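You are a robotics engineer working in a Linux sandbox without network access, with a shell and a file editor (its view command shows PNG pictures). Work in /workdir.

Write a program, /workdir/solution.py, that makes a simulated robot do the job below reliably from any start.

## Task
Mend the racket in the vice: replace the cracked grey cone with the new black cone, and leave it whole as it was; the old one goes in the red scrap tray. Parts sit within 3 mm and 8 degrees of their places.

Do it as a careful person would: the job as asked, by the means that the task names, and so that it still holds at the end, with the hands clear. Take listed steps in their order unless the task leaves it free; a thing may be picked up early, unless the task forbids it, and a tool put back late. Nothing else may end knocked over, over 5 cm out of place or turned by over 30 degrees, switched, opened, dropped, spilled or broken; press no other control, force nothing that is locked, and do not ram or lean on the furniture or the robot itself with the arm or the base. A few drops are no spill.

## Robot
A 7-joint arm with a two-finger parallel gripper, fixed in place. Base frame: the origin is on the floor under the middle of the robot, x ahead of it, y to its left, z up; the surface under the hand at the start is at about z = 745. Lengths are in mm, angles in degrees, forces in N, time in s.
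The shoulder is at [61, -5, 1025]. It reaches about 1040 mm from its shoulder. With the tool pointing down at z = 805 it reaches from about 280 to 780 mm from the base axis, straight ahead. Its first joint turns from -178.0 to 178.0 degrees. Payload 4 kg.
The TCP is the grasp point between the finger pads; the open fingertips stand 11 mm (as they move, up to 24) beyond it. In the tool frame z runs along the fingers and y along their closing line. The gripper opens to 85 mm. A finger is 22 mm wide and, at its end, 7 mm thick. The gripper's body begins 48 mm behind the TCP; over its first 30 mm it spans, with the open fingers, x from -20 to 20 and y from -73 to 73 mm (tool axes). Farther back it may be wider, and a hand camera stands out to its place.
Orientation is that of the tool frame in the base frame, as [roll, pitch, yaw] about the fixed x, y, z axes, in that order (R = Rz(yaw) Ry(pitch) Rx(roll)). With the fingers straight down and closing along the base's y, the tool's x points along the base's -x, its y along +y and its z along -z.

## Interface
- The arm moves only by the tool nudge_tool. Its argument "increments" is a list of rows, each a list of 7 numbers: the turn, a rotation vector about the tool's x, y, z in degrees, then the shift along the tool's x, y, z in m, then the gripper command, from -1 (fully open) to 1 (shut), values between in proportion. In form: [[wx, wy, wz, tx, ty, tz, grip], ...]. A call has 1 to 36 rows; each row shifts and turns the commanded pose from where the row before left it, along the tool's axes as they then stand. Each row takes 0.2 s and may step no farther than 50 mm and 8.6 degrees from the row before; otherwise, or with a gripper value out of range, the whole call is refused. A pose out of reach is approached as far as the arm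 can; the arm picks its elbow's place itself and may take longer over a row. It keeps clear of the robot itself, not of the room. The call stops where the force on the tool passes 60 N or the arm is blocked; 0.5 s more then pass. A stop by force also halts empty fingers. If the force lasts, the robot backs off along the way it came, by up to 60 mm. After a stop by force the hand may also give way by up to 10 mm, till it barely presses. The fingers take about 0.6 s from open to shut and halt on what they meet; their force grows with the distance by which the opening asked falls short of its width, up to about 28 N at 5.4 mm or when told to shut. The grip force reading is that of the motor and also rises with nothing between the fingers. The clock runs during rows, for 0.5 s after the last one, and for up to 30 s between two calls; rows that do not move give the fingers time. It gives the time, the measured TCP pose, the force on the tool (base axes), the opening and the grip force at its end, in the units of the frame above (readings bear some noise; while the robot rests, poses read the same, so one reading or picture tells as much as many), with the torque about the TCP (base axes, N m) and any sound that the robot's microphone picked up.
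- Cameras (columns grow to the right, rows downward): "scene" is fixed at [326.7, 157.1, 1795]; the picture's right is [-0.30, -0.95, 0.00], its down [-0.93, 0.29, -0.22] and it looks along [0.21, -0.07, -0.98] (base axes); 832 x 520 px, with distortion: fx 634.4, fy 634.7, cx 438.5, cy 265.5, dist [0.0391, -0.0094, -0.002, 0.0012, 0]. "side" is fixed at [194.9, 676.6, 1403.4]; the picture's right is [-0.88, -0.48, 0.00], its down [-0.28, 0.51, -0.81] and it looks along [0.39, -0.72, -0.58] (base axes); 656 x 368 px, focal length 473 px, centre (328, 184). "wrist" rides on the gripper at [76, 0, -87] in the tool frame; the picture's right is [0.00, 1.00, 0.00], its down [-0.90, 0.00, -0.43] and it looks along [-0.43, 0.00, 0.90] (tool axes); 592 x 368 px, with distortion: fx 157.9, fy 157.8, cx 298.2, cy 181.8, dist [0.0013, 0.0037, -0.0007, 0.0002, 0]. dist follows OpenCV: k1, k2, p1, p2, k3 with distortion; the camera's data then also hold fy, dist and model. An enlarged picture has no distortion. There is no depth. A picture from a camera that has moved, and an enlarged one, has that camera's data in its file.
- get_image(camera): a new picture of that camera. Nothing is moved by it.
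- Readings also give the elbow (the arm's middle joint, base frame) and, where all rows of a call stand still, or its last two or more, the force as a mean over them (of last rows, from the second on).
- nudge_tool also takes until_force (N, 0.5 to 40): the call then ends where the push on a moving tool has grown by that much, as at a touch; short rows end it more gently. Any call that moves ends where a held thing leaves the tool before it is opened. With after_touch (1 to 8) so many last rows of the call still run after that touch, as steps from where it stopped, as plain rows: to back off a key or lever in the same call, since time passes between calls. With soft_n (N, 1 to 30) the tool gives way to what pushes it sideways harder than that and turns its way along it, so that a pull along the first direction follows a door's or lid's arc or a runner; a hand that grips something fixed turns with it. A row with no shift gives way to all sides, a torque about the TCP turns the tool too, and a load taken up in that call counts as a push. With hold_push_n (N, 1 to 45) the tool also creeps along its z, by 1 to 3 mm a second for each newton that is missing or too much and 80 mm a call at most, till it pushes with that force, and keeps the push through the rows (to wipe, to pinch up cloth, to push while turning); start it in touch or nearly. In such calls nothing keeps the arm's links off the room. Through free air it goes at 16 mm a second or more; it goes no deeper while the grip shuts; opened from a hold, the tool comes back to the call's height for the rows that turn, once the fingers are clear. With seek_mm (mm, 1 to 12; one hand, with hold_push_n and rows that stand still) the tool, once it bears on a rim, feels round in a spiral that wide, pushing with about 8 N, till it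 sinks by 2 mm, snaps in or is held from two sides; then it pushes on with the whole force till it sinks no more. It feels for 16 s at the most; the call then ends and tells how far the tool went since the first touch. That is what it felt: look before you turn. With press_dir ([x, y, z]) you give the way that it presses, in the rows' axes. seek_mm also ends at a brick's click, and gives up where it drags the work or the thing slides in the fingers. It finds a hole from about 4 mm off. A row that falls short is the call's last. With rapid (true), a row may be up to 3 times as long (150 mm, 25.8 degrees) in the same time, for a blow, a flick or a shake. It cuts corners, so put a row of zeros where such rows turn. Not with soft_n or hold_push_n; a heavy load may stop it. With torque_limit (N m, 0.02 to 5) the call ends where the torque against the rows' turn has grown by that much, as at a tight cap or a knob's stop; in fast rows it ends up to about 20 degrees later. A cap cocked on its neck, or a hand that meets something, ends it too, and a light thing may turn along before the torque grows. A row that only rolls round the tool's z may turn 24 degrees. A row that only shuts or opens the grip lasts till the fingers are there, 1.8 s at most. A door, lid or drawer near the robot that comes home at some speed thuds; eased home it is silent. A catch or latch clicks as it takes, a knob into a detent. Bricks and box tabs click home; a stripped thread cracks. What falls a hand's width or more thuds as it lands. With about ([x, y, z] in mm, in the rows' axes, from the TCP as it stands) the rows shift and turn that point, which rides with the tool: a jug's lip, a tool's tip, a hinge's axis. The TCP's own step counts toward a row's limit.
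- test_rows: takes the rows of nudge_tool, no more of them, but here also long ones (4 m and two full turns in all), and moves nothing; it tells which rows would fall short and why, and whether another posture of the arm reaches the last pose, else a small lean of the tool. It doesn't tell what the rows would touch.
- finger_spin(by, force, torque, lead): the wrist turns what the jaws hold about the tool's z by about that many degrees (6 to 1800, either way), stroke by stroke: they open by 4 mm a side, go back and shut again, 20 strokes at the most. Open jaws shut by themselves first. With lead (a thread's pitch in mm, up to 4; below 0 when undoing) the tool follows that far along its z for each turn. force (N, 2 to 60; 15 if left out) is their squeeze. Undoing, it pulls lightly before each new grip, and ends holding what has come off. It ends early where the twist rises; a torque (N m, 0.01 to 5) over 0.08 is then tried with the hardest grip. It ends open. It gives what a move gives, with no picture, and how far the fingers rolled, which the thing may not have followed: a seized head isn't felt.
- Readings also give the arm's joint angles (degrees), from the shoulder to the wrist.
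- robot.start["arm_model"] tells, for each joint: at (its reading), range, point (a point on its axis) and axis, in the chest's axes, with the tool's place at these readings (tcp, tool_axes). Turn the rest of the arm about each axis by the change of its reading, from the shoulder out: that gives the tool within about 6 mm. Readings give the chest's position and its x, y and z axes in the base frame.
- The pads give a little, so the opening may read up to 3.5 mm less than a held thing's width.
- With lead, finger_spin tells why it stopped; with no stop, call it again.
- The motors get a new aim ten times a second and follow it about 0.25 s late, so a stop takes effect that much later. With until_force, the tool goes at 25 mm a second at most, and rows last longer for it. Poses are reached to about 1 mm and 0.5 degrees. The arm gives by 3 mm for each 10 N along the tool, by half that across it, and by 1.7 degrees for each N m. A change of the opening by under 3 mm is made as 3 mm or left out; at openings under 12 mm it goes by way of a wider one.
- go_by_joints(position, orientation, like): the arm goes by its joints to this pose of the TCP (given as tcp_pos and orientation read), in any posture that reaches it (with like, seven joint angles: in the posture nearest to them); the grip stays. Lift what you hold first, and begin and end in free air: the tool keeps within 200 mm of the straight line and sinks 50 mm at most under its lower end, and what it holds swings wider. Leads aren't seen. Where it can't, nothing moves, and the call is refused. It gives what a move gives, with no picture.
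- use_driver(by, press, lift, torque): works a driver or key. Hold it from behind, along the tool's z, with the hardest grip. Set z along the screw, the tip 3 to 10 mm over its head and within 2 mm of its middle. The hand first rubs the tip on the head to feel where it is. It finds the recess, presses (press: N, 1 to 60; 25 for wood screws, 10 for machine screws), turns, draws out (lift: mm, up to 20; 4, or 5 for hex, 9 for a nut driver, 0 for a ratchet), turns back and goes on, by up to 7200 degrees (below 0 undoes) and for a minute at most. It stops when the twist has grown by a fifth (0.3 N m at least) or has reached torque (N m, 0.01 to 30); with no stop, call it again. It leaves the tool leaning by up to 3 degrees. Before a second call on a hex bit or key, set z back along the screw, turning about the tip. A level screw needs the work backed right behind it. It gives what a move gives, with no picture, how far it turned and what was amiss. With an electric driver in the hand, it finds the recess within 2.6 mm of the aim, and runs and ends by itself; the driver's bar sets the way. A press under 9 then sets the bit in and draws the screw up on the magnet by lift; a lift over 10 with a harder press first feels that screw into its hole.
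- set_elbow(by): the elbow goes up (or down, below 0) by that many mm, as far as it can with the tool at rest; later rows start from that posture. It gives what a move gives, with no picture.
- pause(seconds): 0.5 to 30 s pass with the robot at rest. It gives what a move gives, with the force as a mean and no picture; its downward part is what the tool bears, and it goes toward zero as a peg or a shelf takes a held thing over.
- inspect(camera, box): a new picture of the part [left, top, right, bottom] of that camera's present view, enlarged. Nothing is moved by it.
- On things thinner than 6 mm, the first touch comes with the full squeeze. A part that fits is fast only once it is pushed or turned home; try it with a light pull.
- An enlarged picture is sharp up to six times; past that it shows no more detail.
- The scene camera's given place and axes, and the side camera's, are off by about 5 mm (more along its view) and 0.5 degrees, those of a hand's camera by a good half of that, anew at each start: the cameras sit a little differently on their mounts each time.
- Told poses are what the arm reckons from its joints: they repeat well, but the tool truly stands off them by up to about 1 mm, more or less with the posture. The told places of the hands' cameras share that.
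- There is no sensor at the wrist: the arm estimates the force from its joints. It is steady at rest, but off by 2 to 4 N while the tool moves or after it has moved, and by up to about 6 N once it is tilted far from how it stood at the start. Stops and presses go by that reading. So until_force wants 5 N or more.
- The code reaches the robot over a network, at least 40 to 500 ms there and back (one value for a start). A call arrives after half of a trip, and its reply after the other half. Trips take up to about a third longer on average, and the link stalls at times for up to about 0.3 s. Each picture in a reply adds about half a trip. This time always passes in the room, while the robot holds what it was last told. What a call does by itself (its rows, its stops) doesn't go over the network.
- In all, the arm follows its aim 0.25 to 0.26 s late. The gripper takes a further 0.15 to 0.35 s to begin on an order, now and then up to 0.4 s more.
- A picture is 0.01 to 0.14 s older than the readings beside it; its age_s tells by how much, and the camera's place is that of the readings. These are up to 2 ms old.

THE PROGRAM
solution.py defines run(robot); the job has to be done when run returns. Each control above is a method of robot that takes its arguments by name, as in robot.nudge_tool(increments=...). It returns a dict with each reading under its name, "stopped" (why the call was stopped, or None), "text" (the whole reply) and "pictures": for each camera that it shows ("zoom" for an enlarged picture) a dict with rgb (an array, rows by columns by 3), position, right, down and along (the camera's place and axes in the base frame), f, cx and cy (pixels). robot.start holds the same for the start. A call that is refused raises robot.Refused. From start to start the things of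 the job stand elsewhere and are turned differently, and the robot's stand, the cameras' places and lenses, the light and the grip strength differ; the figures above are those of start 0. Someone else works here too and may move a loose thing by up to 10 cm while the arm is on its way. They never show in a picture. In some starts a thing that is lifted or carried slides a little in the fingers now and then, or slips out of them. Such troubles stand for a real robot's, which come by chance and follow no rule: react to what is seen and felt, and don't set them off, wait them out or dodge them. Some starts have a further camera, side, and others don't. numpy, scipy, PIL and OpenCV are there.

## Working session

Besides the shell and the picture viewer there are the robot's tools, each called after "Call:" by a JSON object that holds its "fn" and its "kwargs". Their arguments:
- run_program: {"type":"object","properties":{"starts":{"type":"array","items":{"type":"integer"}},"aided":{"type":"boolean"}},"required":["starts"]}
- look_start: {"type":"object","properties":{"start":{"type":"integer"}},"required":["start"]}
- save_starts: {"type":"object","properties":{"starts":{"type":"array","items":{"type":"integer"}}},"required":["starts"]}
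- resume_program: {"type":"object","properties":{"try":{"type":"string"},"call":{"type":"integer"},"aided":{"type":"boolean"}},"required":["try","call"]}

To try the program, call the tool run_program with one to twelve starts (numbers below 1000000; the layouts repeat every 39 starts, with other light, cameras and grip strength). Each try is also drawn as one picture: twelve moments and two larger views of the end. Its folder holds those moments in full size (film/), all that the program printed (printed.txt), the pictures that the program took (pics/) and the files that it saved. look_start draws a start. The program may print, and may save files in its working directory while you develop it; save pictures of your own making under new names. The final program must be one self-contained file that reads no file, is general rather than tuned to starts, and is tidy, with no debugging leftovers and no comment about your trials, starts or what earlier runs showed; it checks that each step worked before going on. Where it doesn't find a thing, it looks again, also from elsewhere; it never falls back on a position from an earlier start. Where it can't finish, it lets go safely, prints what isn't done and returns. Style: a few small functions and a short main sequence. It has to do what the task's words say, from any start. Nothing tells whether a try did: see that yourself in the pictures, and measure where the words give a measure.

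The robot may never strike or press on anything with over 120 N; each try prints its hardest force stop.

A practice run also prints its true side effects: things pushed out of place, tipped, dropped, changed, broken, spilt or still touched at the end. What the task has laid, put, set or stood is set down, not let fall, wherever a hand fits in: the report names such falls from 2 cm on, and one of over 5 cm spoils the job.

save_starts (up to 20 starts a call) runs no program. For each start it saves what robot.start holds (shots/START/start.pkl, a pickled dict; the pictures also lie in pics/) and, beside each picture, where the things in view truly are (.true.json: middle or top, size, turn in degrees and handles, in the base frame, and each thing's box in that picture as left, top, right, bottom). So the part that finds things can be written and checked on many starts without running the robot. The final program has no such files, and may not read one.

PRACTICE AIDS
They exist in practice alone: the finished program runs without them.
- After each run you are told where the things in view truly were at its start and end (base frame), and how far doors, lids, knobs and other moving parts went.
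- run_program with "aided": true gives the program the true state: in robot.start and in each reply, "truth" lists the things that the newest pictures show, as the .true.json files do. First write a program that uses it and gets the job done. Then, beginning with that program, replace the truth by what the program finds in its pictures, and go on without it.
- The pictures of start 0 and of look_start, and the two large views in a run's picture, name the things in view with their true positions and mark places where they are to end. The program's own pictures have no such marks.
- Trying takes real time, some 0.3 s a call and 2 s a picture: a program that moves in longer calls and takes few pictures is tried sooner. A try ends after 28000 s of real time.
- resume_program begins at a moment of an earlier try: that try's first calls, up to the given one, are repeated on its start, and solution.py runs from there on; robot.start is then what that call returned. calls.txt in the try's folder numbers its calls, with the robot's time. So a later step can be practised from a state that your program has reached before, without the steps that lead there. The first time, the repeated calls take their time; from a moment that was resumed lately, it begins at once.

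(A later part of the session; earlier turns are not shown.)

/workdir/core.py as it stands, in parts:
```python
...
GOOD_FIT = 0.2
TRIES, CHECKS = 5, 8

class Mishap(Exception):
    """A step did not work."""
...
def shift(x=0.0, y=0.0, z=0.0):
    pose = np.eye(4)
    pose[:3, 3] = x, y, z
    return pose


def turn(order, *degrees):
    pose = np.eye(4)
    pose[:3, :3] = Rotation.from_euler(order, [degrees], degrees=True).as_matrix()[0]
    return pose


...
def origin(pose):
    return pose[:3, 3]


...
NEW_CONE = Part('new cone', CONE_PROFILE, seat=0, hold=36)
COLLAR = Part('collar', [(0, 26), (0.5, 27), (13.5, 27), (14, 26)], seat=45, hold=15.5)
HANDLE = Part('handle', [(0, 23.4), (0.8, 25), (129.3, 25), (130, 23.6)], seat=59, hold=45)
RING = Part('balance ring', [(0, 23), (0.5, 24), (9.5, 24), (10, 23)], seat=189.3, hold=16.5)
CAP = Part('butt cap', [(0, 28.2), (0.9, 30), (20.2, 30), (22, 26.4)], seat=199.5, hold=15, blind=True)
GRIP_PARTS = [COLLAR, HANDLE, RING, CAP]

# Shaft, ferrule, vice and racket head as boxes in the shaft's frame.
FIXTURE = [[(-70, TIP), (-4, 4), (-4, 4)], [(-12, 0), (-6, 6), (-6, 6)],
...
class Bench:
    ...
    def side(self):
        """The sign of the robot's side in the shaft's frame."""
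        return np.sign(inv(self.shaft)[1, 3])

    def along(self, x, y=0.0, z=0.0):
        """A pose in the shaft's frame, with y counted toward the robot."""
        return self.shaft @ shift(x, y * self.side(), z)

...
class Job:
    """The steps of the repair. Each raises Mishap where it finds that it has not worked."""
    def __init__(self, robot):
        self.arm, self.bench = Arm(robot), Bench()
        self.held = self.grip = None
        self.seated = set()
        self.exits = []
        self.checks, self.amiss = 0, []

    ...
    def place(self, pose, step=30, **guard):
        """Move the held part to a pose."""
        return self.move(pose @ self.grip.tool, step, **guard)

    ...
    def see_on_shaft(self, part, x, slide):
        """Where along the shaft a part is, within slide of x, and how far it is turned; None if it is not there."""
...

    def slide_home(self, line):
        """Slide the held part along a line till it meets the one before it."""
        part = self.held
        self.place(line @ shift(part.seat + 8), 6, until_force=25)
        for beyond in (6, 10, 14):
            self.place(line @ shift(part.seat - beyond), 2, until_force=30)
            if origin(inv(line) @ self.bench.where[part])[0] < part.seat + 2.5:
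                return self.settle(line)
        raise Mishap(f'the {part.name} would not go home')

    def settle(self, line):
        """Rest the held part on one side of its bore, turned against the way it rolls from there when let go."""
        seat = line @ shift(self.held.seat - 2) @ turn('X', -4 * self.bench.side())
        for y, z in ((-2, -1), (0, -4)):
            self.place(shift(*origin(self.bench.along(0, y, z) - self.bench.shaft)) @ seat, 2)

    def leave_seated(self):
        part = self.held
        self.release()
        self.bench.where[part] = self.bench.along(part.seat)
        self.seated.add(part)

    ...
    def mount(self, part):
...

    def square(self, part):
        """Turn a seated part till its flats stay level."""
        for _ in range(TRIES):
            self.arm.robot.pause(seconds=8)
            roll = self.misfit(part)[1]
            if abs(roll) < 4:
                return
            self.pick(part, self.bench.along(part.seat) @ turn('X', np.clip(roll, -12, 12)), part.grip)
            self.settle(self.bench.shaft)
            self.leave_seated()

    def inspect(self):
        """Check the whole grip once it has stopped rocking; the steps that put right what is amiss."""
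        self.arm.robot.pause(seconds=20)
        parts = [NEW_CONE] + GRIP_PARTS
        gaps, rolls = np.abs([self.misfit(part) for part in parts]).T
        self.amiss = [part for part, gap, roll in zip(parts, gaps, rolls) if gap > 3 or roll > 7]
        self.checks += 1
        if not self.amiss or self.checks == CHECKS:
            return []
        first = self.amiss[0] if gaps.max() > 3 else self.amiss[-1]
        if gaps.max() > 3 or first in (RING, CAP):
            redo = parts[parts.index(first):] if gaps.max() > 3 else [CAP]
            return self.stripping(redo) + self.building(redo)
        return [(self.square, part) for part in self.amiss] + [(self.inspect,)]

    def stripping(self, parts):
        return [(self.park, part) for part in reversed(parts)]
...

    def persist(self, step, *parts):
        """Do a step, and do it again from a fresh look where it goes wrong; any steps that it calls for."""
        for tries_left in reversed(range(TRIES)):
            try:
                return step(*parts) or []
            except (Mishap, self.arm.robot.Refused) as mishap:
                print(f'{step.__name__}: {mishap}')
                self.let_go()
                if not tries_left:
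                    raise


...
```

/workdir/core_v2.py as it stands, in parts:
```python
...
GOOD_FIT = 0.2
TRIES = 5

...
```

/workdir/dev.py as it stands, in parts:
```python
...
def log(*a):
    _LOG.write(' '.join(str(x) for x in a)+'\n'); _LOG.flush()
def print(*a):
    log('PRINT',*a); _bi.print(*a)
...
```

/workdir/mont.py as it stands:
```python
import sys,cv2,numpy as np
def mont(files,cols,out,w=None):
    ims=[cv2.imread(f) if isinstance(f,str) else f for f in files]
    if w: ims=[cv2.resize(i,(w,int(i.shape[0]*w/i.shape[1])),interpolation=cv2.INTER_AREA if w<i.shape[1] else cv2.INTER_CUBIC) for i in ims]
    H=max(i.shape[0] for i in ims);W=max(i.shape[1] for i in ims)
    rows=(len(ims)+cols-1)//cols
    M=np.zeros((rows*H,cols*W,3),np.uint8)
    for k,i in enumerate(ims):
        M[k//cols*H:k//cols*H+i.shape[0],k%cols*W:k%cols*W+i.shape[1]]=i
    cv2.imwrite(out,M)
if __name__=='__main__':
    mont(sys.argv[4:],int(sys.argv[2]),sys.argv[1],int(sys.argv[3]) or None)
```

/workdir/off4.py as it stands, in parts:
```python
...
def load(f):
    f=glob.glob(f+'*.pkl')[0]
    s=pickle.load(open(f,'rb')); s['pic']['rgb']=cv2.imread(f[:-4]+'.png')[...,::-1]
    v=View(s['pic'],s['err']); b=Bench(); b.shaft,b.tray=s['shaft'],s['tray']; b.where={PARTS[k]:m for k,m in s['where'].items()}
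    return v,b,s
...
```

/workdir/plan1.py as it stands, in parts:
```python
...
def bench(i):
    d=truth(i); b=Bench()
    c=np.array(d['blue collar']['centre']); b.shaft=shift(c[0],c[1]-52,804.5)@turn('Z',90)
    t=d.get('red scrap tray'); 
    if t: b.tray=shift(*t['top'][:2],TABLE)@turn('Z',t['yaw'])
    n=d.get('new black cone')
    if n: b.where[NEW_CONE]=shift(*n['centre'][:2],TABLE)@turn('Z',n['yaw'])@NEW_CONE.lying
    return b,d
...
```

```bash
cd /workdir; L=runs/037_start25/log.txt; n=$(grep -n "== inspect" $L | sed -n 2p | cut -d: -f1); tail -n +$n $L | grep -v "  look" | cut -c1-215 | sed 's/j6,7=.*\] //; s/   */ /g' | head -95
```

```text
== inspect cpu 19
 mv travel<hover<see_on_shaft t=738 c=[647.2 -6.9 891.4 -89.9 15.1 0.2] e=[ 0.2 -0.6 -0.7] F=[-1.7, 1.3, -0.4] op=41.2 
 fit see_on_shaft<misfit<misfit [646.8 -39.6 806. ] h=90.0 p=0.0 score=0.38 d=[-0.7 0.2 1.5]
 misfit new cone 0.7 -10.7
 mv travel<hover<see_on_shaft t=740 c=[647.5 23.4 892.3 -89.9 15. 0.2] e=[0.6 0.7 0.2] F=[0.4, 0.2, -0.3] op=41.2 
 fit see_on_shaft<misfit<misfit [646.4 6.1 805.2] h=90.0 p=0.0 score=0.41 d=[0. 0.6 0.6]
 misfit collar 0.0 -1.0
 mv travel<hover<see_on_shaft t=743 c=[647.6 145.9 893.1 -89.9 15.1 0.1] e=[0.8 1. 1. ] F=[-0.1, -1.0, 0.2] op=41.2 
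 fit see_on_shaft<misfit<misfit [646.9 21. 805.1] h=90.0 p=0.0 score=0.54 d=[0.9 0.1 0.5]
 misfit handle 0.9 -0.7
 mv travel<hover<see_on_shaft t=745 c=[647.1 164.7 892.1 -90. 15.2 -0.1] e=[ 0.3 -0.3 -0. ] F=[-1.7, -1.0, 1.9] op=41.2 
 fit see_on_shaft<misfit<misfit [646.7 151.7 805.6] h=90.0 p=0.0 score=0.27 d=[1.4 0.2 1.1]
 misfit balance ring 1.4 11.4
 mv travel<hover<see_on_shaft t=746 c=[646.4 179.5 891.3 -90.1 15.2 -0.1] e=[-0.4 -0.5 -0.8] F=[0.9, 0.4, 1.2] op=41.2 
 fit see_on_shaft<misfit<misfit [648.8 161.1 803.4] h=90.0 p=0.0 score=0.07 d=[ 0.5 -2. -1.2]
 misfit butt cap inf 0.0
== park butt cap cpu 20
 jaws 46 -> 46.0 gf=0.1 F=[1.1, -0.3, 0.4]
 mv travel<descend<pick t=750 c=[646.7 169.8 861.4 -90. 15.3 -0.1] e=[-0.1 0.2 0.3] F=[1.8, 0.5, 0.9] op=46.0 
 mv descend<pick<draw_off t=753 c=[647.3 169.3 816.9 -90. 15.3 -0.1] e=[ 0.5 -0.3 0.8] F=[-0.2, -1.2, 2.3] op=46.0 
 jaws 0 -> 23.7 gf=40.4 F=[-0.7, -0.7, 2.3]
PRINT park: the fingers missed the butt cap
 jaws 40 -> 40.0 gf=0.1 F=[0.5, -0.4, 1.5]
 mv release<let_go<_persist t=758 c=[647. 169.3 862.1 -90.1 15.2 -0. ] e=[ 0.1 -0.2 0.9] F=[0.1, 1.3, -0.3] op=40.0 
 mv travel<hover<see_on_shaft t=759 c=[646.5 180.1 892.7 -90.1 15.2 -0.1] e=[-0.3 0.1 0.6] F=[0.6, -1.7, -0.2] op=40.0 
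 fit see_on_shaft<confirm<locate [648.8 150.3 803.1] h=90.0 p=0.0 score=0.10 d=[-10.3 -2. -1.5]
 mv travel<hover<confirm t=761 c=[646.8 180.7 886.6 -90.1 15.1 -0.1] e=[-0. -0.5 0. ] F=[0.8, -1.6, -0.2] op=40.0 
 rest see_part<confirm<locate [620.7 194.2 764. ] h=9.8 p=0.0 score=0.11
 mv travel<hover<confirm t=765 c=[637.3 171.7 887.2 0.1 15.1 -0. ] e=[0.1 0.1 0.6] F=[0.0, -0.3, 1.1] op=40.0 
 rest see_part<confirm<locate [630.5 197.4 764. ] h=-10.0 p=0.0 score=0.07
 mv travel<hover<confirm t=770 c=[646.4 181.2 886.7 -90. 15. -0. ] e=[-0.4 -0. 0.1] F=[0.4, 0.5, 1.2] op=40.0 
 rest see_part<confirm<locate [642.7 200. 764. ] h=-168.0 p=0.0 score=0.13
 mv travel<survey<locate t=774 c=[ 540.4 99.9 1080.2 0.1 0.1 -0.1] e=[ 0.4 -0.1 0.2] F=[0.1, 0.9, 0.7] op=40.0 
 rest see_part<locate<park [ 491.9 -559.6 760. ] h=-89.0 p=0.0 score=0.01
 rest see_part<locate<park [626.3 222.9 771. ] h=41.5 p=-90.0 score=0.40
 rest see_part<locate<park [633. 100.3 760. ] h=-0.0 p=0.0 score=0.00
 mv travel<hover<confirm t=782 c=[626.5 232.4 851.3 -89.8 15. 0. ] e=[ 0.2 -0.2 -0.3] F=[0.7, -2.2, 0.9] op=40.0 
 rest see_part<confirm<locate [628.6 224.5 771. ] h=41.0 p=-90.0 score=0.41
== park balance ring cpu 23
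 jaws 40 -> 40.0 gf=0.1 F=[0.6, -1.8, 0.6]
 mv travel<descend<pick t=785 c=[647. 161. 864.7 -89.8 15.1 -0.1] e=[0.2 0.2 0.2] F=[1.3, -0.2, 0.2] op=40.0 
 mv descend<pick<draw_off t=788 c=[647. 160.1 819.8 -89.9 15. -0.1] e=[ 0.2 -0.7 0.3] F=[1.1, 0.5, 2.2] op=40.0 
 jaws 0 -> 23.9 gf=41.2 F=[0.3, -0.2, 2.3]
 mv draw_off<park<_persist t=791 c=[646.8 176.5 820. -89.8 15. -0.1] e=[-0. -0.5 0.5] F=[-1.4, -1.8, 0.4] op=23.9 
 mv draw_off<park<_persist t=793 c=[646.9 196. 819.4 -89.8 15. -0.1] e=[ 0.1 -1. -0.1] F=[0.8, -1.9, -0.4] op=23.9 
 fit measure_grip<draw_off<park [647. 186. 805.2] h=90.2 p=0.5 score=0.37 d=[ 0.4 -0.1 0.8]
 spot lay<park<_persist [511.8 184.5 757. ] h=90.0 p=0.0 room=39.6
 mv travel<descend<lay t=795 c=[511.5 193.5 816.1 -89.8 14.5 0.1] e=[-0.3 -1.1 1. ] F=[1.4, -0.5, 0.7] op=23.9 
 mv descend<lay<park t=798 c=[512.3 194.3 771.9 -89.8 14.4 -0. ] e=[ 0.5 -0.3 1.8] F=[0.8, -0.4, 5.6] op=23.9 
 jaws 40 -> 39.6 gf=0.1 F=[0.8, 0.2, 1.1]
 mv release<lay<park t=801 c=[512.1 194.3 815.2 -89.8 14.4 0.1] e=[ 0.3 -0.3 0.1] F=[-0.2, -0.4, -1.2] op=39.6 
 mv travel<hover<confirm t=802 c=[511.7 199.3 845.2 -89.8 15.1 0. ] e=[-0.1 0.2 0.6] F=[-0.4, 1.3, 0.3] op=39.6 
 rest see_part<confirm<locate [513.1 195.3 757. ] h=-89.6 p=0.0 score=0.49
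== park handle cpu 24
 jaws 41 -> 39.6 gf=0.1 F=[-0.2, 1.2, 0.3]
 mv travel<descend<pick t=807 c=[647.4 59.4 864.9 -89.8 15.1 -0.2] e=[0.5 0.4 0.9] F=[-0.9, 1.1, 0.3] op=39.6 
 mv descend<pick<draw_off t=810 c=[647.2 59.1 819.1 -89.9 15.1 -0.1] e=[0.3 0.1 0.1] F=[0.2, -1.7, 1.5] op=39.6 
 jaws 0 -> 24.8 gf=40.5 F=[-1.7, 0.2, 0.5]
 mv draw_off<park<_persist t=815 c=[646.7 205.5 819.2 -89.9 15. -0. ] e=[-0.1 0. 0.2] F=[-1.3, -2.1, -0.1] op=24.8 
 mv draw_off<park<_persist t=817 c=[647.3 224.4 819. -89.8 15. 0. ] e=[ 0.5 -1.1 0. ] F=[0.7, -0.4, -0.1] op=24.8 
 fit measure_grip<draw_off<park [647.5 185. 805.2] h=90.2 p=-0.3 score=0.33 d=[-0.5 -0. 0.6]
 spot lay<park<_persist [511.9 19.5 757.5] h=90.0 p=0.0 room=35.7
 mv travel<descend<lay t=819 c=[646.9 225. 845. -89.9 15. -0.1] e=[ 0. -0.3 -0.6] F=[0.3, -1.4, -0.1] op=24.8 
 mv travel<descend<lay t=821 c=[510.8 57.8 846.1 -89.9 15.1 -0. ] e=[-1.1 -1. 0.5] F=[-0.2, 2.4, -0.5] op=24.8 
 mv travel<descend<lay t=822 c=[512. 57.5 815.6 -89.9 15.1 -0.1] e=[ 0.1 -1.3 0. ] F=[0.0, 0.7, 0.5] op=24.8 
 mv descend<lay<park t=825 c=[512.2 57.5 772. -89.9 15.1 -0.1] e=[ 0.3 -1.3 1.4] F=[0.2, 0.9, 3.6] op=24.8 
 jaws 41 -> 40.7 gf=0.1 F=[0.2, 0.0, 2.4]
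 mv release<lay<park t=829 c=[512.5 57.6 817.3 -89.8 15.1 -0. ] e=[ 0.5 -1. 1.5] F=[0.0, -0.6, -0.9] op=40.7 
 mv travel<hover<confirm t=830 c=[512.3 93.5 845.6 -89.8 15. -0. ] e=[ 0.4 -0.6 0.5] F=[-0.7, -0.6, 0.3] op=40.7 
 rest see_part<confirm<locate [513.2 19. 757.5] h=90.3 p=0.0 score=0.43
== park collar cpu 25
 jaws 43 -> 43.9 gf=0.1 F=[-0.7, -0.5, 0.3]
 mv travel<descend<pick t=835 c=[647.2 15. 862.8 -89.9 15.1 -0.2] e=[ 0.3 -0.5 -0. ] F=[-0.3, -0.7, 0.7] op=43.9 
 mv descend<pick<draw_off t=838 c=[647.2 14.8 818.7 -89.9 15.1 -0.1] e=[ 0.3 -0.7 0.9] F=[-0.3, -1.0, 2.0] op=43.9 
 jaws 0 -> 28.8 gf=40.5 F=[-0.9, -0.6, 0.9]
 mv draw_off<park<_persist t=844 c=[646.4 175.7 817.6 -89.9 15. -0.1] e=[-0.4 -0.3 -0.2] F=[-1.4, -1.8, 0.5] op=28.8 
 mv draw_off<park<_persist t=846 c=[647.2 195.2 816.9 -89.9 15.1 -0.1] e=[ 0.4 -0.8 -0.9] F=[0.7, -1.6, -0.4] op=28.8 
 fit measure_grip<draw_off<park [647.8 185.6 805.1] h=90.1 p=2.5 score=0.14 d=[-0.2 -0.6 1.5]
 spot lay<park<_persist [511.7 252.5 758.5] h=90.0 p=0.0 room=26.2
 mv travel<descend<lay t=848 c=[511.7 261.1 815.5 -89.9 15.1 0.1] e=[-0. -0.8 -0.3] F=[1.3, 0.6, 0.4] op=28.8 
 mv descend<lay<park t=851 c=[511.8 261.7 772.2 -89.9 15.2 -0. ] e=[ 0.1 -0.2 1.4] F=[-0.8, -1.7, 5.9] op=28.8 
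 jaws 45 -> 45.5 gf=0.1 F=[0.2, -1.2, 1.2]
 mv release<lay<park t=855 c=[511.7 261.6 815.8 -89.9 15.1 -0. ] e=[-0. -0.3 0. ] F=[-0.2, -1.5, -0.5] op=45.3 
 mv travel<hover<confirm t=856 c=[512.1 268.3 846.5 -89.9 15.1 -0. ] e=[ 0.4 -0.8 0.4] F=[1.3, 0.3, 0.2] op=45.5 
 rest see_part<confirm<locate [515.9 267. 758.5] h=-89.9 p=0.0 score=0.50
== park new cone cpu 25
 jaws 41 -> 41.2 gf=0.0 F=[1.6, 0.5, 0.2]
 mv travel<descend<pick t=862 c=[646.7 -9. 863.2 -89.8 15.2 -0.2] e=[-0.3 0. -0.8] F=[0.5, -0.8, -0.3] op=41.2 
 mv descend<pick<draw_off t=865 c=[647.2 -9.6 818.9 -89.9 15.1 -0.1] e=[ 0.2 -0.6 -0.1] F=[0.4, -0.7, 1.9] op=41.2 
 jaws 0 -> 26.5 gf=41.3 F=[-1.1, -1.6, 1.6]
 mv draw_off<park<_persist t=871 c=[647.2 197. 819.6 -90. 15. -0.1] e=[0.4 0.5 0.6] F=[-1.6, -1.6, 1.1] op=26.5 
 mv draw_off<park<_persist t=873 c=[647.6 216.4 819.3 -89.9 15.1 -0.1] e=[ 0.8 -0.1 0.3] F=[0.1, -0.8, 0.4] op=26.5 
 fit measure_grip<draw_off<park [647. 196. 794.6] h=90.1 p=9.0 score=0.16 d=[ 9.5 0.6 -10.3]
 spot lay<park<_persist [546.7 307. 757.5] h=90.0 p=0.0 room=39.9
 mv travel<descend<lay t=876 c=[547.1 336.4 817.2 -89.9 15. -0. ] e=[ 0.4 -0.5 1.3] F=[0.5, -0.5, -0.2] op=26.5 
```

View /workdir/runs/037_start25/film.png

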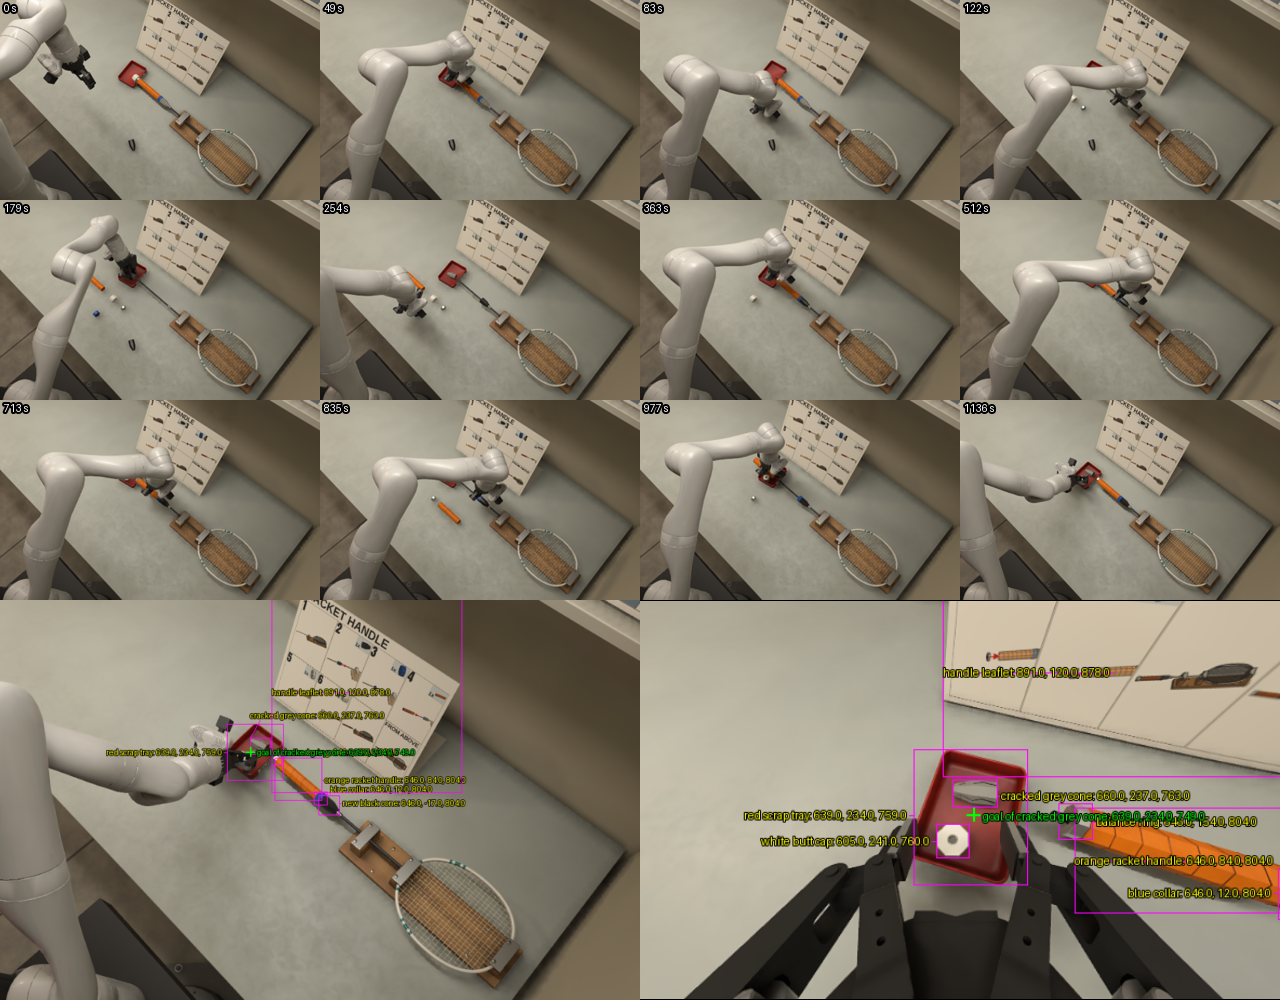

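```bash
cd /workdir; L=runs/037_start25/log.txt; n=$(grep -n "== mount butt" $L | sed -n 1p | cut -d: -f1); m=$(grep -n "== inspect" $L | sed -n 2p | cut -d: -f1); sed -n "${n},${m}p" $L | grep -v "  look\|travel\|fit " | cut -c1-215 | sed 's/j6,7=.*\] //; s/   */ /g; s/<_persist//; s/<square//g' | tail -72; grep -n "snap\|thud\|click\|sound" $L | cut -c1-60,150-260; echo; tail -45 $L | grep "descend<pick<\|spot\|rest" | cut -c1-250| sed 's/   */ /g' | head -12
```

```text
== mount butt cap cpu 17
 rest see_part<confirm<locate [511.3 178.8 760. ] h=90.2 p=0.0 score=0.45
 spot best_roll<mount [511.3 178.8 760. ] h=90.2 p=0.0 room=38.9
 spot best_roll<mount [511.3 178.8 760. ] h=90.2 p=0.0 room=38.9
 jaws 46 -> 45.5 gf=0.0 F=[0.7, 0.2, 1.5]
 mv descend<pick<mount t=470 c=[511.7 187.6 770.2 -89.7 15. -0.1] e=[ 0.5 -0.2 -1.4] F=[-1.2, 0.2, 2.4] op=45.5 
 jaws 0 -> 29.9 gf=40.8 F=[0.0, 0.4, 2.1]
 mv enter<mount t=476 c=[646.8 194.6 815.8 -89.8 15. -0. ] e=[ 0.3 -1. -0.5] F=[0.7, 2.8, -0.1] op=29.9 
 mv enter<mount t=478 c=[647. 189.7 815.4 -90.2 15.7 0. ] e=[ 0.5 -0.2 -0.3] F=[-0.8, 1.5, -1.5] op=29.9 
 mv enter<mount t=481 c=[646.2 170.5 815.9 -90. 15.9 0. ] e=[-0.3 3.6 0.2] F=[-0.6, 5.9, -0.4] op=29.9 
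 mv snap_home<mount t=486 c=[646.2 169.1 815.8 -89.6 16.3 0.3] e=[-0.3 30.2 0.1] F=[0.7, 3.5, -0.6] op=29.9 stopped in row 15: the force on the tool changed by as much as was ask
 jaws 46 -> 46.0 gf=0.0 F=[0.7, 0.4, 0.2]
 mv release<leave_seated<mount t=489 c=[646.4 168.7 860.9 -90.1 15.5 0.3] e=[-0.1 1.4 0.2] F=[-1.1, 0.1, -0.3] op=46.0 
== inspect cpu 18
== square new cone cpu 18
 jaws 41 -> 40.7 gf=0.0 F=[0.3, 0.8, -0.2]
 mv descend<pick t=539 c=[643.9 -8.4 819.4 -86.8 14.9 11.6] e=[-0.2 0.6 0.7] F=[-0.1, 0.3, 0.6] op=40.7 
 jaws 0 -> 27.1 gf=41.1 F=[-0.1, 0.2, 0.5]
 mv settle t=542 c=[645.9 -8.7 819.4 -88.6 15.2 4.2] e=[-2.1 2.3 1.5] F=[-6.3, 3.5, 3.0] op=27.1 
 mv settle t=544 c=[645.9 -8.7 819.3 -88.6 15.3 4.4] e=[-0.1 2.3 4.4] F=[-5.3, 3.1, 6.4] op=27.1 
 jaws 43 -> 42.8 gf=0.1 F=[-1.6, 0.8, -0.2]
 mv release<leave_seated t=547 c=[646.2 -10.9 859.8 -89.1 15. 4. ] e=[ 0.2 0.1 -0.1] F=[0.7, 1.4, -1.5] op=42.8 
 jaws 41 -> 42.8 gf=0.1 F=[0.4, -0.3, -0.3]
 mv descend<pick t=563 c=[644.7 -9.2 818.5 -88.4 15. 6. ] e=[-0.8 -0.2 -0.4] F=[0.1, 0.6, 0.3] op=42.8 
 jaws 0 -> 26.9 gf=41.2 F=[0.4, 1.1, 0.1]
 mv settle t=566 c=[646.2 -9.7 818.9 -88.7 15.4 4. ] e=[-1.8 1.3 1. ] F=[-3.4, 3.4, 3.6] op=26.9 
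 mv settle t=568 c=[646. -9.7 818.6 -88.6 15.5 4.2] e=[0. 1.3 3.7] F=[-3.0, 3.7, 7.6] op=26.9 
 jaws 43 -> 42.8 gf=0.0 F=[-0.3, 1.0, 0.7]
 mv release<leave_seated t=572 c=[645.5 -11.5 859.7 -89.1 14.8 4.1] e=[-0.5 -0.5 -0.2] F=[0.2, 1.9, -2.3] op=42.8 
 jaws 41 -> 42.8 gf=0.0 F=[-0.8, 0.1, -0.7]
 mv descend<pick t=588 c=[645.6 -9.2 818.5 -88.3 15. 5.5] e=[ 0. -0.2 -0.4] F=[-0.4, -0.1, 2.1] op=42.8 
 jaws 0 -> 26.9 gf=40.9 F=[-0.5, -0.1, 2.1]
 mv settle t=590 c=[646.1 -9.2 818.5 -88.5 15.3 4.2] e=[-1.9 1.8 0.6] F=[-3.7, 1.5, 2.3] op=26.9 
 mv settle t=592 c=[645.8 -9.3 818.3 -88.7 15.4 4.4] e=[-0.2 1.7 3.4] F=[-1.7, 2.2, 6.2] op=26.9 
 jaws 43 -> 42.8 gf=0.1 F=[0.2, 0.1, 0.0]
 mv release<leave_seated t=596 c=[645.6 -11.3 859.5 -88.9 15. 4. ] e=[-0.4 -0.3 -0.4] F=[0.7, -0.7, -1.0] op=42.8 
 jaws 41 -> 42.8 gf=0.0 F=[0.5, 1.0, 1.3]
 mv descend<pick t=611 c=[645. -9.6 818.4 -88.4 15. 5.8] e=[-0.5 -0.6 -0.5] F=[0.0, 1.4, 2.1] op=42.8 
 jaws 0 -> 24.8 gf=40.9 F=[-2.2, 0.3, 2.2]
 mv settle t=615 c=[645.2 -9.6 818.9 -88.8 15.2 4. ] e=[-2.8 1.4 1. ] F=[-7.4, 2.3, 4.0] op=24.8 
 mv settle t=616 c=[645.2 -9.6 818.9 -88.8 15.2 4.2] e=[-0.8 1.4 4. ] F=[-6.7, 2.1, 8.2] op=24.8 
 jaws 41 -> 41.2 gf=0.0 F=[0.0, 0.4, 1.4]
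 mv release<leave_seated t=620 c=[645.9 -11.5 859.9 -88.7 15.1 4.2] e=[-0.1 -0.5 -0. ] F=[0.8, 0.0, -0.5] op=41.2 
 jaws 41 -> 41.2 gf=0.0 F=[-0.4, 0.2, 0.6]
 mv descend<pick t=636 c=[644.7 -9.3 818.1 -87.9 15. 8.8] e=[-0.1 -0.3 -0.7] F=[0.6, -0.6, 1.2] op=41.2 
 jaws 0 -> 24.8 gf=40.4 F=[-1.7, -0.8, 0.9]
 mv settle t=639 c=[645.2 -9.5 818.2 -88.8 15.1 3.8] e=[-2.8 1.5 0.3] F=[-7.9, 1.4, 2.1] op=24.8 
 mv settle t=640 c=[645.1 -9.5 818.1 -88.7 15.1 4.1] e=[-0.9 1.5 3.2] F=[-5.8, 2.2, 6.7] op=24.8 
 jaws 41 -> 41.2 gf=0.1 F=[-0.3, -0.2, -0.5]
 mv release<leave_seated t=644 c=[645.8 -11.6 859. -89.1 15. 4.2] e=[-0.2 -0.6 -0.9] F=[-0.2, 0.4, -0.9] op=41.2 
== square collar cpu 19
 jaws 43 -> 43.9 gf=0.2 F=[0.2, -1.1, -0.5]
 mv descend<pick t=660 c=[645.2 15.2 816.9 -88.1 15. 6.7] e=[-0.3 -0.3 -0.9] F=[0.5, 1.2, 1.6] op=43.9 
 jaws 0 -> 26.9 gf=40.8 F=[-2.1, 2.4, 2.2]
 mv settle t=663 c=[646.1 14.5 817.4 -88.9 15.3 3.9] e=[-1.9 1. 0.6] F=[-8.2, 2.3, 4.9] op=26.9 
 mv settle t=664 c=[645.9 14.5 817.2 -88.9 15.4 4.3] e=[-0.1 1. 3.4] F=[-4.0, 2.6, 7.2] op=26.9 
 jaws 43 -> 42.8 gf=0.0 F=[-0.8, 0.7, 1.1]
 mv release<leave_seated t=668 c=[646. 13. 858.9 -89. 14.9 4. ] e=[-0. -0.5 0.1] F=[0.4, 0.1, -1.1] op=42.8 
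== square handle cpu 19
 jaws 41 -> 42.8 gf=0.1 F=[0.3, 0.5, -0.1]
 mv descend<pick t=696 c=[645. 58.5 818.3 -86.8 14.6 11.1] e=[ 0.8 -0.5 -0.4] F=[0.6, -0.8, 2.7] op=42.8 
 jaws 0 -> 25.3 gf=40.7 F=[-1.5, -0.4, 2.2]
 mv settle t=699 c=[646.1 58.1 818.6 -88.8 15.2 3.9] e=[-1.8 1.1 0.7] F=[-6.6, 1.5, 2.8] op=25.3 
 mv settle t=701 c=[645.9 58. 818.4 -88.7 15.1 4.3] e=[-0. 1. 3.5] F=[-3.5, 1.0, 5.2] op=25.3 
 jaws 41 -> 41.2 gf=0.1 F=[-0.4, 0.0, -0.2]
 mv release<leave_seated t=704 c=[646.4 55.7 859.9 -88.7 15.1 4.3] e=[ 0.5 -1.3 -0. ] F=[0.4, -0.2, -0.5] op=41.2 
== inspect cpu 19
296:  mv snap_home<mount<_persist     t=486 c=[646.2 169.1 8stopped in row 15: the force on the tool changed by as much as was asked; the commanded po ['heard: snap']

 rest see_part<confirm<locate [614.2 235.3 771. ] h=35.9 p=-90.0 score=0.39
 spot best_roll<room<roomiest [614.2 235.3 771. ] h=35.9 p=-90.0 room=-2.7
 spot room_there<room<roomiest [546.8 178.5 760. ] h=90.0 p=0.0 room=10.3
 spot best_roll<room<roomiest [614.2 235.3 771. ] h=35.9 p=-90.0 room=-2.7
 spot room_there<room<roomiest [546.8 178.5 760. ] h=90.0 p=0.0 room=10.3
 spot best_roll<take<mount [614.2 235.3 771. ] h=35.9 p=-90.0 room=-2.7
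 mv descend<pick<take t=1094 c=[610.9 244.9 796.1 -68.8 -45. -0.4] e=[ 0.4 -0.2 21.6] F=[-1.1, 2.9, 1.8] op=46.5 j6,7=[73.4, -105.9] stopped in row 8: the force on the tool changed by as much as was asked; the commanded pos 
 mv descend<pick<take t=1095 c=[611.1 244.9 796.1 -68.7 -45. -0.6] e=[ 0.6 -0.2 21.6] F=[-1.6, 1.2, 1.8] op=46.5 j6,7=[73.6, -105.9] stopped in row 4: the force on the tool changed by as much as was asked; the commanded pos 
 rest see_part<confirm<locate [614.5 235.5 771. ] h=36.3 p=-90.0 score=0.37
 spot best_roll<room<roomiest [614.5 235.5 771. ] h=36.3 p=-90.0 room=-2.9
 spot room_there<room<roomiest [546.8 178.5 760. ] h=90.0 p=0.0 room=10.3
 spot best_roll<room<roomiest [614.5 235.5 771. ] h=36.3 p=-90.0 room=-3.0
```

```bash
cd /workdir; L=runs/037_start25/log.txt; n=$(grep -n "== mount butt" $L | sed -n 1p | cut -d: -f1); m=$(grep -n "== park butt" $L | sed -n 2p | cut -d: -f1); sed -n "${n},${m}p" $L | grep "look\|misfit " | grep -v fit.see| tr '\n' ' ' | sed 's/_see_on_shaft//g; s/  */ /g'; cat runs/037_start25/calls.txt | awk '$0~/thud|sound|heard/' | head; tail -100 runs/037_start25/printed.txt | head -3; sed -n 1,3p runs/037_start25/calls.txt | cut -c1-300
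```

```text
 look 037_see_part look 038_measure_grip look 039 misfit new cone 0.7 -11.4 look 040 misfit collar 0.0 -13.6 look 041 misfit handle 0.5 -15.4 look 042 misfit balance ring 0.7 2.2 look 043 misfit butt cap 0.3 -0.8 look 044 misfit new cone 0.8 -11.3 look 045 misfit new cone 0.7 -5.7 look 046 misfit new cone 0.5 -5.5 look 047 misfit new cone 0.4 -5.7 look 048 misfit new cone 0.3 -8.8 look 049 misfit collar 0.6 -6.3 look 050 misfit collar 0.3 1.6 look 051 misfit handle 0.9 -10.7 look 052 misfit handle 1.0 -3.0 look 053 misfit new cone 0.7 -10.7 look 054 misfit collar 0.0 -1.0 look 055 misfit handle 0.9 -0.7 look 056 misfit balance ring 1.4 11.4 look 057 misfit butt cap inf 0.0 ring -5 5 -5 5 -2 [-11 -14 -15 2 -1 ] cone -11 -6 -6 -6 -9 collar -6 2 handle -11 -3 [-11 -1 -1 11 !0 ] park: the fingers missed the butt cap
ring -2 mount: the hand met something on its way down
mount: the hand met something on its way down
1 1.1 s nudge_tool
2 10.2 s go_by_joints
3 10.5 s inspect
```

```bash
cd /workdir; R=runs/037_start25; python3 mont.py v/m.png 3 420 $R/043*.png $R/051*.png $R/052*.png $R/055*.png $R/056*.png $R/057*.png; ls $R/pics | tail -3; ls $R/film
```

```text
575_zoom.png
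583_zoom.json
583_zoom.png
00_0s.png
01_49s.png
02_83s.png
03_122s.png
04_179s.png
05_254s.png
06_363s.png
07_512s.png
08_713s.png
09_835s.png
10_977s.png
11_1136s.png
```

View /workdir/v/m.png

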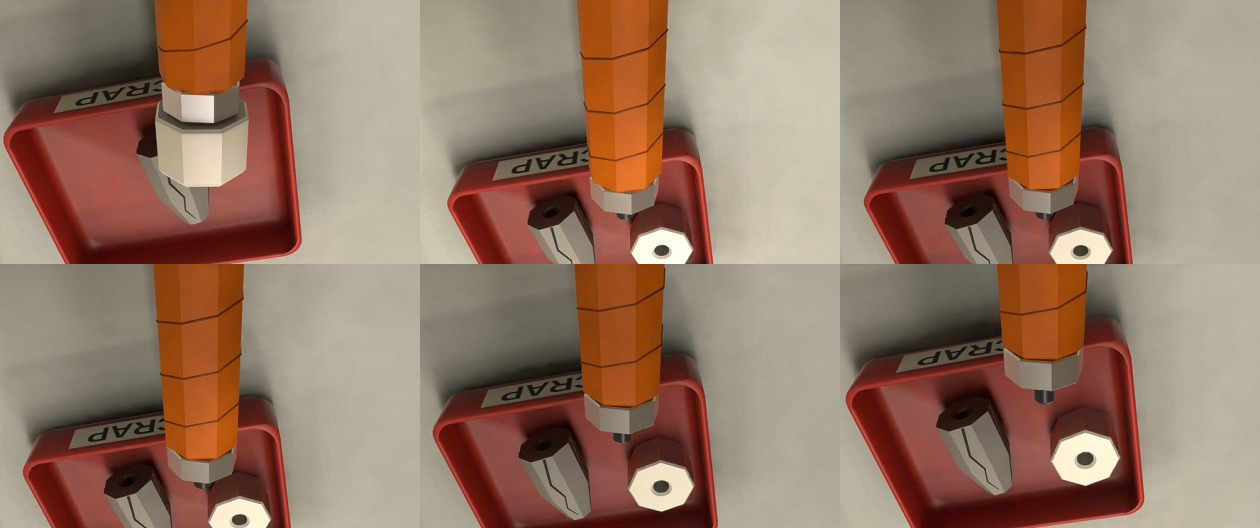

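```bash
cd /workdir; python3 - <<'E'
s=open('core.py').read()
old=s[s.index("    def slide_home(self, line):"):s.index("    def leave_seated(self):")]
new='''    def slide_home(self, line):
        """Slide the held part along a line to its seat, and rest it on one side of its bore.

        It is turned a little against the way that it rolls from there once it is let go.
        """
        part = self.held
        self.place(line @ shift(part.seat + 8), 6, until_force=25)
        seat = line @ shift(part.seat + PLAY[part])
        self.place(seat, 2, until_force=25)
        for y, z in ((-2, -1), (0, -4)):
            self.place(shift(*origin(self.bench.along(0, y, z) - self.bench.shaft)) @ seat @ turn('X', -4 * self.bench.side()), 2)
        if origin(inv(line) @ self.bench.where[part])[0] > part.seat + 5:
            raise Mishap(f'the {part.name} would not go home')

'''
s=s.replace(old,new)
old=s[s.index("    def square(self, part):"):s.index("    def persist(")]
new='''    def square(self, part):
        """Seat a part anew till its flats stay level."""
        for _ in range(TRIES):
            self.arm.robot.pause(seconds=8)
            gap, roll = self.misfit(part)
            if gap < 5 and abs(roll) < 4.5:
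                return
            self.seated.discard(part)
            self.mount(part)

    def inspect(self):
        """Check the whole grip; the steps that put right what is amiss."""
        self.arm.robot.pause(seconds=20)
        misfits = {part: self.misfit(part) for part in [NEW_CONE] + GRIP_PARTS}
        self.amiss = [part for part, (gap, roll) in misfits.items() if gap > 3 or abs(roll) > 8]
        loose = list(dropwhile(lambda part: misfits[part][0] <= 3, misfits))
        if loose and not self.rebuilt:
            self.rebuilt = True
            return self.stripping(loose) + self.building(loose)

    def stripping(self, parts):
        return [(self.park, part) for part in reversed(parts)]

    def building(self, parts):
        return [(step, part) for part in parts for step in (self.mount, self.square)][:-1] + [(self.inspect,)]

'''
s=s.replace(old,new)
s=s.replace("TRIES, CHECKS = 5, 8","TRIES = 5")
s=s.replace("self.checks, self.amiss = 0, []","self.rebuilt, self.amiss = False, []")
s=s.replace("GRIP_PARTS = [COLLAR, HANDLE, RING, CAP]\n","GRIP_PARTS = [COLLAR, HANDLE, RING, CAP]\nPLAY = {NEW_CONE: -2, COLLAR: 0, HANDLE: 0.7, RING: 1}\n")
open('core.py','w').write(s)
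E
cat > devx.py <<'E'

def misfit(self,part):
    x,r=self.see_on_shaft(part, part.seat, 6) or (np.inf, 0); g=x-part.seat
    _bi.print('%.1f/%.0f'%(g,r),end=' '); log('  misfit',part.name,'%.1f %.1f'%(g,r)); return abs(g),r
Job.misfit=misfit
_osq=Job.square
def square(self,part):
    _bi.print(part.name.split()[-1],end=' '); _osq(self,part)
Job.square=square
_oin=Job.inspect
def inspect(self):
    _bi.print('[',end=''); r=_oin(self); _bi.print(']',end=' '); return r
Job.inspect=inspect
E
cat core.py dev.py devx.py > solution.py
```

```text
(no output)
```

Call:
{"fn": "run_program", "kwargs": {"starts": [22,25,28,34,37,89]}}

```text
start 22: the program ran to its end; ended at 424 s after 232 calls; force stops 0; side effects: none; picture: runs/038_start22/film.png
truly, at the start (base frame, mm): new black cone middle [452.0, -51.0, 758.0], turned 79.0 degrees; blue collar middle [596.0, 112.0, 804.0], turned -90.0 degrees; orange racket handle middle [596.0, 185.0, 804.0], turned 90.0 degrees; balance ring middle [596.0, 255.0, 804.0], turned -90.0 degrees; white butt cap middle [596.0, 271.0, 805.0], turned -90.0 degrees; cracked grey cone middle [596.0, 83.0, 804.0], turned -90.0 degrees; red scrap tray top [472.0, 91.0, 749.0], turned -151.0 degrees; red scrap tray middle [472.0, 91.0, 759.0], turned -151.0 degrees
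truly, at the end (base frame, mm): new black cone middle [596.0, 83.0, 804.0], turned -180.0 degrees; blue collar middle [596.0, 112.0, 804.0], turned 0.0 degrees; orange racket handle middle [596.0, 185.0, 804.0], turned -180.0 degrees; balance ring middle [596.0, 255.0, 804.0], turned -180.0 degrees; white butt cap middle [596.0, 271.0, 805.0], turned 0.0 degrees; cracked grey cone middle [473.0, 91.0, 761.0], turned 108.0 degrees; red scrap tray top [472.0, 91.0, 749.0], turned -151.0 degrees; handle leaflet middle [801.0, 267.0, 878.0], turned -95.0 degrees; red scrap tray middle [472.0, 91.0, 759.0], turned -151.0 degrees
cone 0.2/1 collar -0.1/12 -0.3/-0 handle 1.5/5 1.2/-1 ring 1.3/0 [-0.4/-0 -0.2/-6 0.4/10 -0.7/2 -0.1/-1 ] Not done: setting straight the handle.

start 25: the program ran to its end; ended at 475 s after 224 calls; force stops 0; side effects: none; picture: runs/038_start25/film.png
truly, at the start (base frame, mm): new black cone middle [418.0, -38.0, 758.0], turned 61.0 degrees; blue collar middle [646.0, 12.0, 804.0], turned -90.0 degrees; orange racket handle middle [646.0, 85.0, 804.0], turned 90.0 degrees; balance ring middle [646.0, 155.0, 804.0], turned -90.0 degrees; white butt cap middle [646.0, 171.0, 805.0], turned -90.0 degrees; cracked grey cone middle [646.0, -17.0, 804.0], turned -90.0 degrees; red scrap tray top [664.0, 220.0, 749.0], turned 11.0 degrees; red scrap tray middle [664.0, 220.0, 759.0], turned 11.0 degrees
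truly, at the end (base frame, mm): new black cone middle [646.0, -17.0, 804.0], turned 0.0 degrees; blue collar middle [646.0, 12.0, 804.0], turned -180.0 degrees; orange racket handle middle [646.0, 85.0, 804.0], turned -180.0 degrees; balance ring middle [646.0, 155.0, 804.0], turned 180.0 degrees; white butt cap middle [646.0, 171.0, 805.0], turned 0.0 degrees; cracked grey cone middle [655.0, 225.0, 761.0], turned -54.0 degrees; red scrap tray top [664.0, 220.0, 749.0], turned 11.0 degrees; red scrap tray middle [664.0, 220.0, 759.0], turned 11.0 degrees; handle leaflet middle [891.0, 120.0, 878.0], turned -88.0 degrees
cone -0.4/-2 collar -0.3/12 -0.2/4 handle 1.5/1 ring 1.0/-2 [-0.1/-5 -0.4/11 -0.5/8 -0.7/2 -0.7/-1 ] Not done: setting straight the collar.

start 28: the program ran to its end; ended at 468 s after 246 calls; force stops 0; side effects: none; picture: runs/038_start28/film.png
truly, at the start (base frame, mm): new black cone middle [398.0, -100.0, 758.0], turned 78.0 degrees; blue collar middle [596.0, 12.0, 804.0], turned -90.0 degrees; orange racket handle middle [596.0, 85.0, 804.0], turned 90.0 degrees; balance ring middle [596.0, 155.0, 804.0], turned -90.0 degrees; white butt cap middle [596.0, 171.0, 805.0], turned -90.0 degrees; cracked grey cone middle [596.0, -17.0, 804.0], turned -90.0 degrees; red scrap tray top [487.0, 44.0, 749.0], turned -162.0 degrees; red scrap tray middle [487.0, 44.0, 759.0], turned -162.0 degrees; handle leaflet middle [794.0, -41.0, 878.0], turned -94.0 degrees
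truly, at the end (base frame, mm): new black cone middle [596.0, -17.0, 804.0], turned 0.0 degrees; blue collar middle [596.0, 12.0, 804.0], turned 0.0 degrees; orange racket handle middle [596.0, 84.0, 804.0], turned -180.0 degrees; balance ring middle [596.0, 155.0, 804.0], turned -180.0 degrees; white butt cap middle [596.0, 171.0, 805.0], turned 0.0 degrees; cracked grey cone middle [488.0, 44.0, 761.0], turned 108.0 degrees; red scrap tray top [487.0, 44.0, 749.0], turned -162.0 degrees; red scrap tray middle [487.0, 44.0, 759.0], turned -162.0 degrees; handle leaflet middle [794.0, -41.0, 878.0], turned -94.0 degrees
cone 0.5/-2 collar 0.0/2 handle -0.0/-6 -0.7/7 0.3/-8 -0.0/4 ring 1.4/4 [0.0/-5 0.1/-12 -0.0/4 -1.2/5 -0.0/-1 ] Not done: setting straight the collar.

start 34: the program ran to its end; ended at 517 s after 297 calls; force stops 0; side effects: none; picture: runs/038_start34/film.png
truly, at the start (base frame, mm): new black cone middle [487.0, -110.0, 758.0], turned 102.0 degrees; blue collar middle [596.0, 62.0, 804.0], turned -90.0 degrees; orange racket handle middle [596.0, 135.0, 804.0], turned 90.0 degrees; balance ring middle [596.0, 205.0, 804.0], turned -90.0 degrees; white butt cap middle [596.0, 221.0, 805.0], turned -90.0 degrees; cracked grey cone middle [596.0, 33.0, 804.0], turned -90.0 degrees; red scrap tray top [442.0, 49.0, 749.0], turned -143.0 degrees; red scrap tray middle [442.0, 49.0, 759.0], turned -143.0 degrees; handle leaflet middle [802.0, 38.0, 878.0], turned -94.0 degrees
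truly, at the end (base frame, mm): new black cone middle [596.0, 33.0, 804.0], turned -180.0 degrees; blue collar middle [596.0, 62.0, 804.0], turned 0.0 degrees; orange racket handle middle [596.0, 135.0, 804.0], turned -180.0 degrees; balance ring middle [596.0, 205.0, 804.0], turned 180.0 degrees; white butt cap middle [596.0, 221.0, 805.0], turned -3.0 degrees; cracked grey cone middle [444.0, 48.0, 761.0], turned 126.0 degrees; red scrap tray top [442.0, 49.0, 749.0], turned -143.0 degrees; red scrap tray middle [442.0, 49.0, 759.0], turned -143.0 degrees; handle leaflet middle [802.0, 38.0, 878.0], turned -94.0 degrees
cone -0.1/3 collar -0.3/6 1.7/7 1.0/12 0.0/-4 handle -0.3/-0 ring 1.4/6 1.8/6 1.5/6 -0.2/2 [-0.2/4 0.3/-1 0.1/10 0.3/6 0.2/-0 ] Not done: setting straight the handle.

start 37: the program ran to its end; ended at 560 s after 242 calls; force stops 0; side effects: none; picture: runs/038_start37/film.png
truly, at the start (base frame, mm): new black cone middle [545.0, -95.0, 758.0], turned 62.0 degrees; blue collar middle [696.0, 112.0, 804.0], turned -90.0 degrees; orange racket handle middle [696.0, 185.0, 804.0], turned 90.0 degrees; balance ring middle [696.0, 255.0, 804.0], turned -90.0 degrees; white butt cap middle [696.0, 271.0, 805.0], turned -90.0 degrees; cracked grey cone middle [696.0, 83.0, 804.0], turned -90.0 degrees; red scrap tray top [687.0, 337.0, 749.0], turned -83.0 degrees
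truly, at the end (base frame, mm): new black cone middle [696.0, 83.0, 804.0], turned 0.0 degrees; blue collar middle [696.0, 112.0, 804.0], turned -180.0 degrees; orange racket handle middle [696.0, 185.0, 804.0], turned 0.0 degrees; balance ring middle [696.0, 255.0, 804.0], turned 0.0 degrees; white butt cap middle [696.0, 271.0, 805.0], turned -1.0 degrees; cracked grey cone middle [685.0, 341.0, 761.0], turned 0.0 degrees; red scrap tray top [687.0, 337.0, 749.0], turned -83.0 degrees; red scrap tray middle [687.0, 337.0, 759.0], turned -83.0 degrees; handle leaflet middle [874.0, 248.0, 878.0], turned -87.0 degrees
cone -0.3/-0 collar -0.6/6 0.3/-1 handle 1.8/1 ring -0.8/-4 [-1.1/-3 -0.4/6 -0.4/-7 -1.2/-7 -0.6/-1 ] The racket is mended.

start 89: the program ran to its end; ended at 428 s after 221 calls; force stops 0; side effects: none; picture: runs/038_start89/film.png
truly, at the start (base frame, mm): new black cone middle [546.0, -43.0, 758.0], turned 57.0 degrees; blue collar middle [696.0, 12.0, 804.0], turned -90.0 degrees; orange racket handle middle [696.0, 84.0, 804.0], turned 90.0 degrees; balance ring middle [696.0, 154.0, 804.0], turned -90.0 degrees; white butt cap middle [696.0, 171.0, 805.0], turned -90.0 degrees; cracked grey cone middle [696.0, -17.0, 804.0], turned -90.0 degrees; red scrap tray top [678.0, 133.0, 749.0], turned 68.0 degrees; red scrap tray middle [678.0, 133.0, 759.0], turned 68.0 degrees
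truly, at the end (base frame, mm): new black cone middle [696.0, -17.0, 804.0], turned -1.0 degrees; blue collar middle [696.0, 12.0, 804.0], turned -180.0 degrees; orange racket handle middle [696.0, 84.0, 804.0], turned 0.0 degrees; balance ring middle [696.0, 154.0, 804.0], turned 180.0 degrees; white butt cap middle [696.0, 171.0, 805.0], turned -5.0 degrees; cracked grey cone middle [663.0, 120.0, 761.0], turned 162.0 degrees; red scrap tray top [678.0, 133.0, 749.0], turned 68.0 degrees; red scrap tray middle [678.0, 133.0, 759.0], turned 68.0 degrees; handle leaflet middle [873.0, 125.0, 878.0], turned -87.0 degrees
cone -0.0/2 collar -0.3/-1 handle 0.9/-5 0.1/-1 ring 0.8/1 [-1.6/0 -0.0/9 -0.3/-2 -0.3/2 -0.1/0 ] Not done: setting straight the collar.
```

```bash
cd /workdir; f=$(ls shots/0/pics/*scene*.true.json 2>/dev/null | head -1); [ -z "$f" ] && f=$(find shots -name "*scene*.true.json" | head -1); echo $f; python3 -c "
import json,sys
d=json.load(open('$f'))
for t in (d if isinstance(d,list) else d.get('things',d)): print(str(t)[:260])
"
```

```text
shots/0/pics/000_scene.true.json
{'name': 'new black cone', 'centre': [477.0, 45.0, 758.0], 'size': [25.0, 25.0, 45.0], 'yaw': 100.0, 'tilt': 90, 'foot_top_z': [745.0, 770.0], 'box': [464, 287, 494, 310]}
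{'name': 'blue collar', 'centre': [646.0, 162.0, 804.0], 'size': [27.0, 27.0, 14.0], 'yaw': -90.0, 'tilt': 90, 'foot_top_z': [791.0, 818.0], 'box': [374, 206, 388, 225]}
{'name': 'orange racket handle', 'centre': [646.0, 235.0, 804.0], 'size': [25.0, 25.0, 130.0], 'yaw': 90.0, 'tilt': 90, 'foot_top_z': [792.0, 817.0], 'box': [297, 209, 378, 248]}
{'name': 'balance ring', 'centre': [646.0, 305.0, 804.0], 'size': [24.0, 24.0, 10.0], 'yaw': -90.0, 'tilt': 90, 'foot_top_z': [792.0, 816.0], 'box': [291, 233, 302, 250]}
{'name': 'white butt cap', 'centre': [646.0, 321.0, 805.0], 'size': [30.0, 30.0, 22.0], 'yaw': -90.0, 'tilt': 90, 'foot_top_z': [790.0, 820.0], 'box': [276, 233, 296, 255]}
{'name': 'cracked grey cone', 'centre': [646.0, 133.0, 804.0], 'size': [25.0, 25.0, 45.0], 'yaw': -90.0, 'tilt': 90, 'foot_top_z': [792.0, 817.0], 'box': [383, 202, 413, 222]}
{'name': 'red scrap tray', 'top': [499.0, 171.0, 749.0], 'size': [114.0, 89.0], 'yaw': 34.0}
{'name': 'red scrap tray', 'centre': [499.0, 171.0, 759.0], 'size': [120.0, 95.0, 28.0], 'yaw': 34.0, 'tilt': 0, 'foot_top_z': [745.0, 773.0], 'box': [358, 264, 447, 351]}
```

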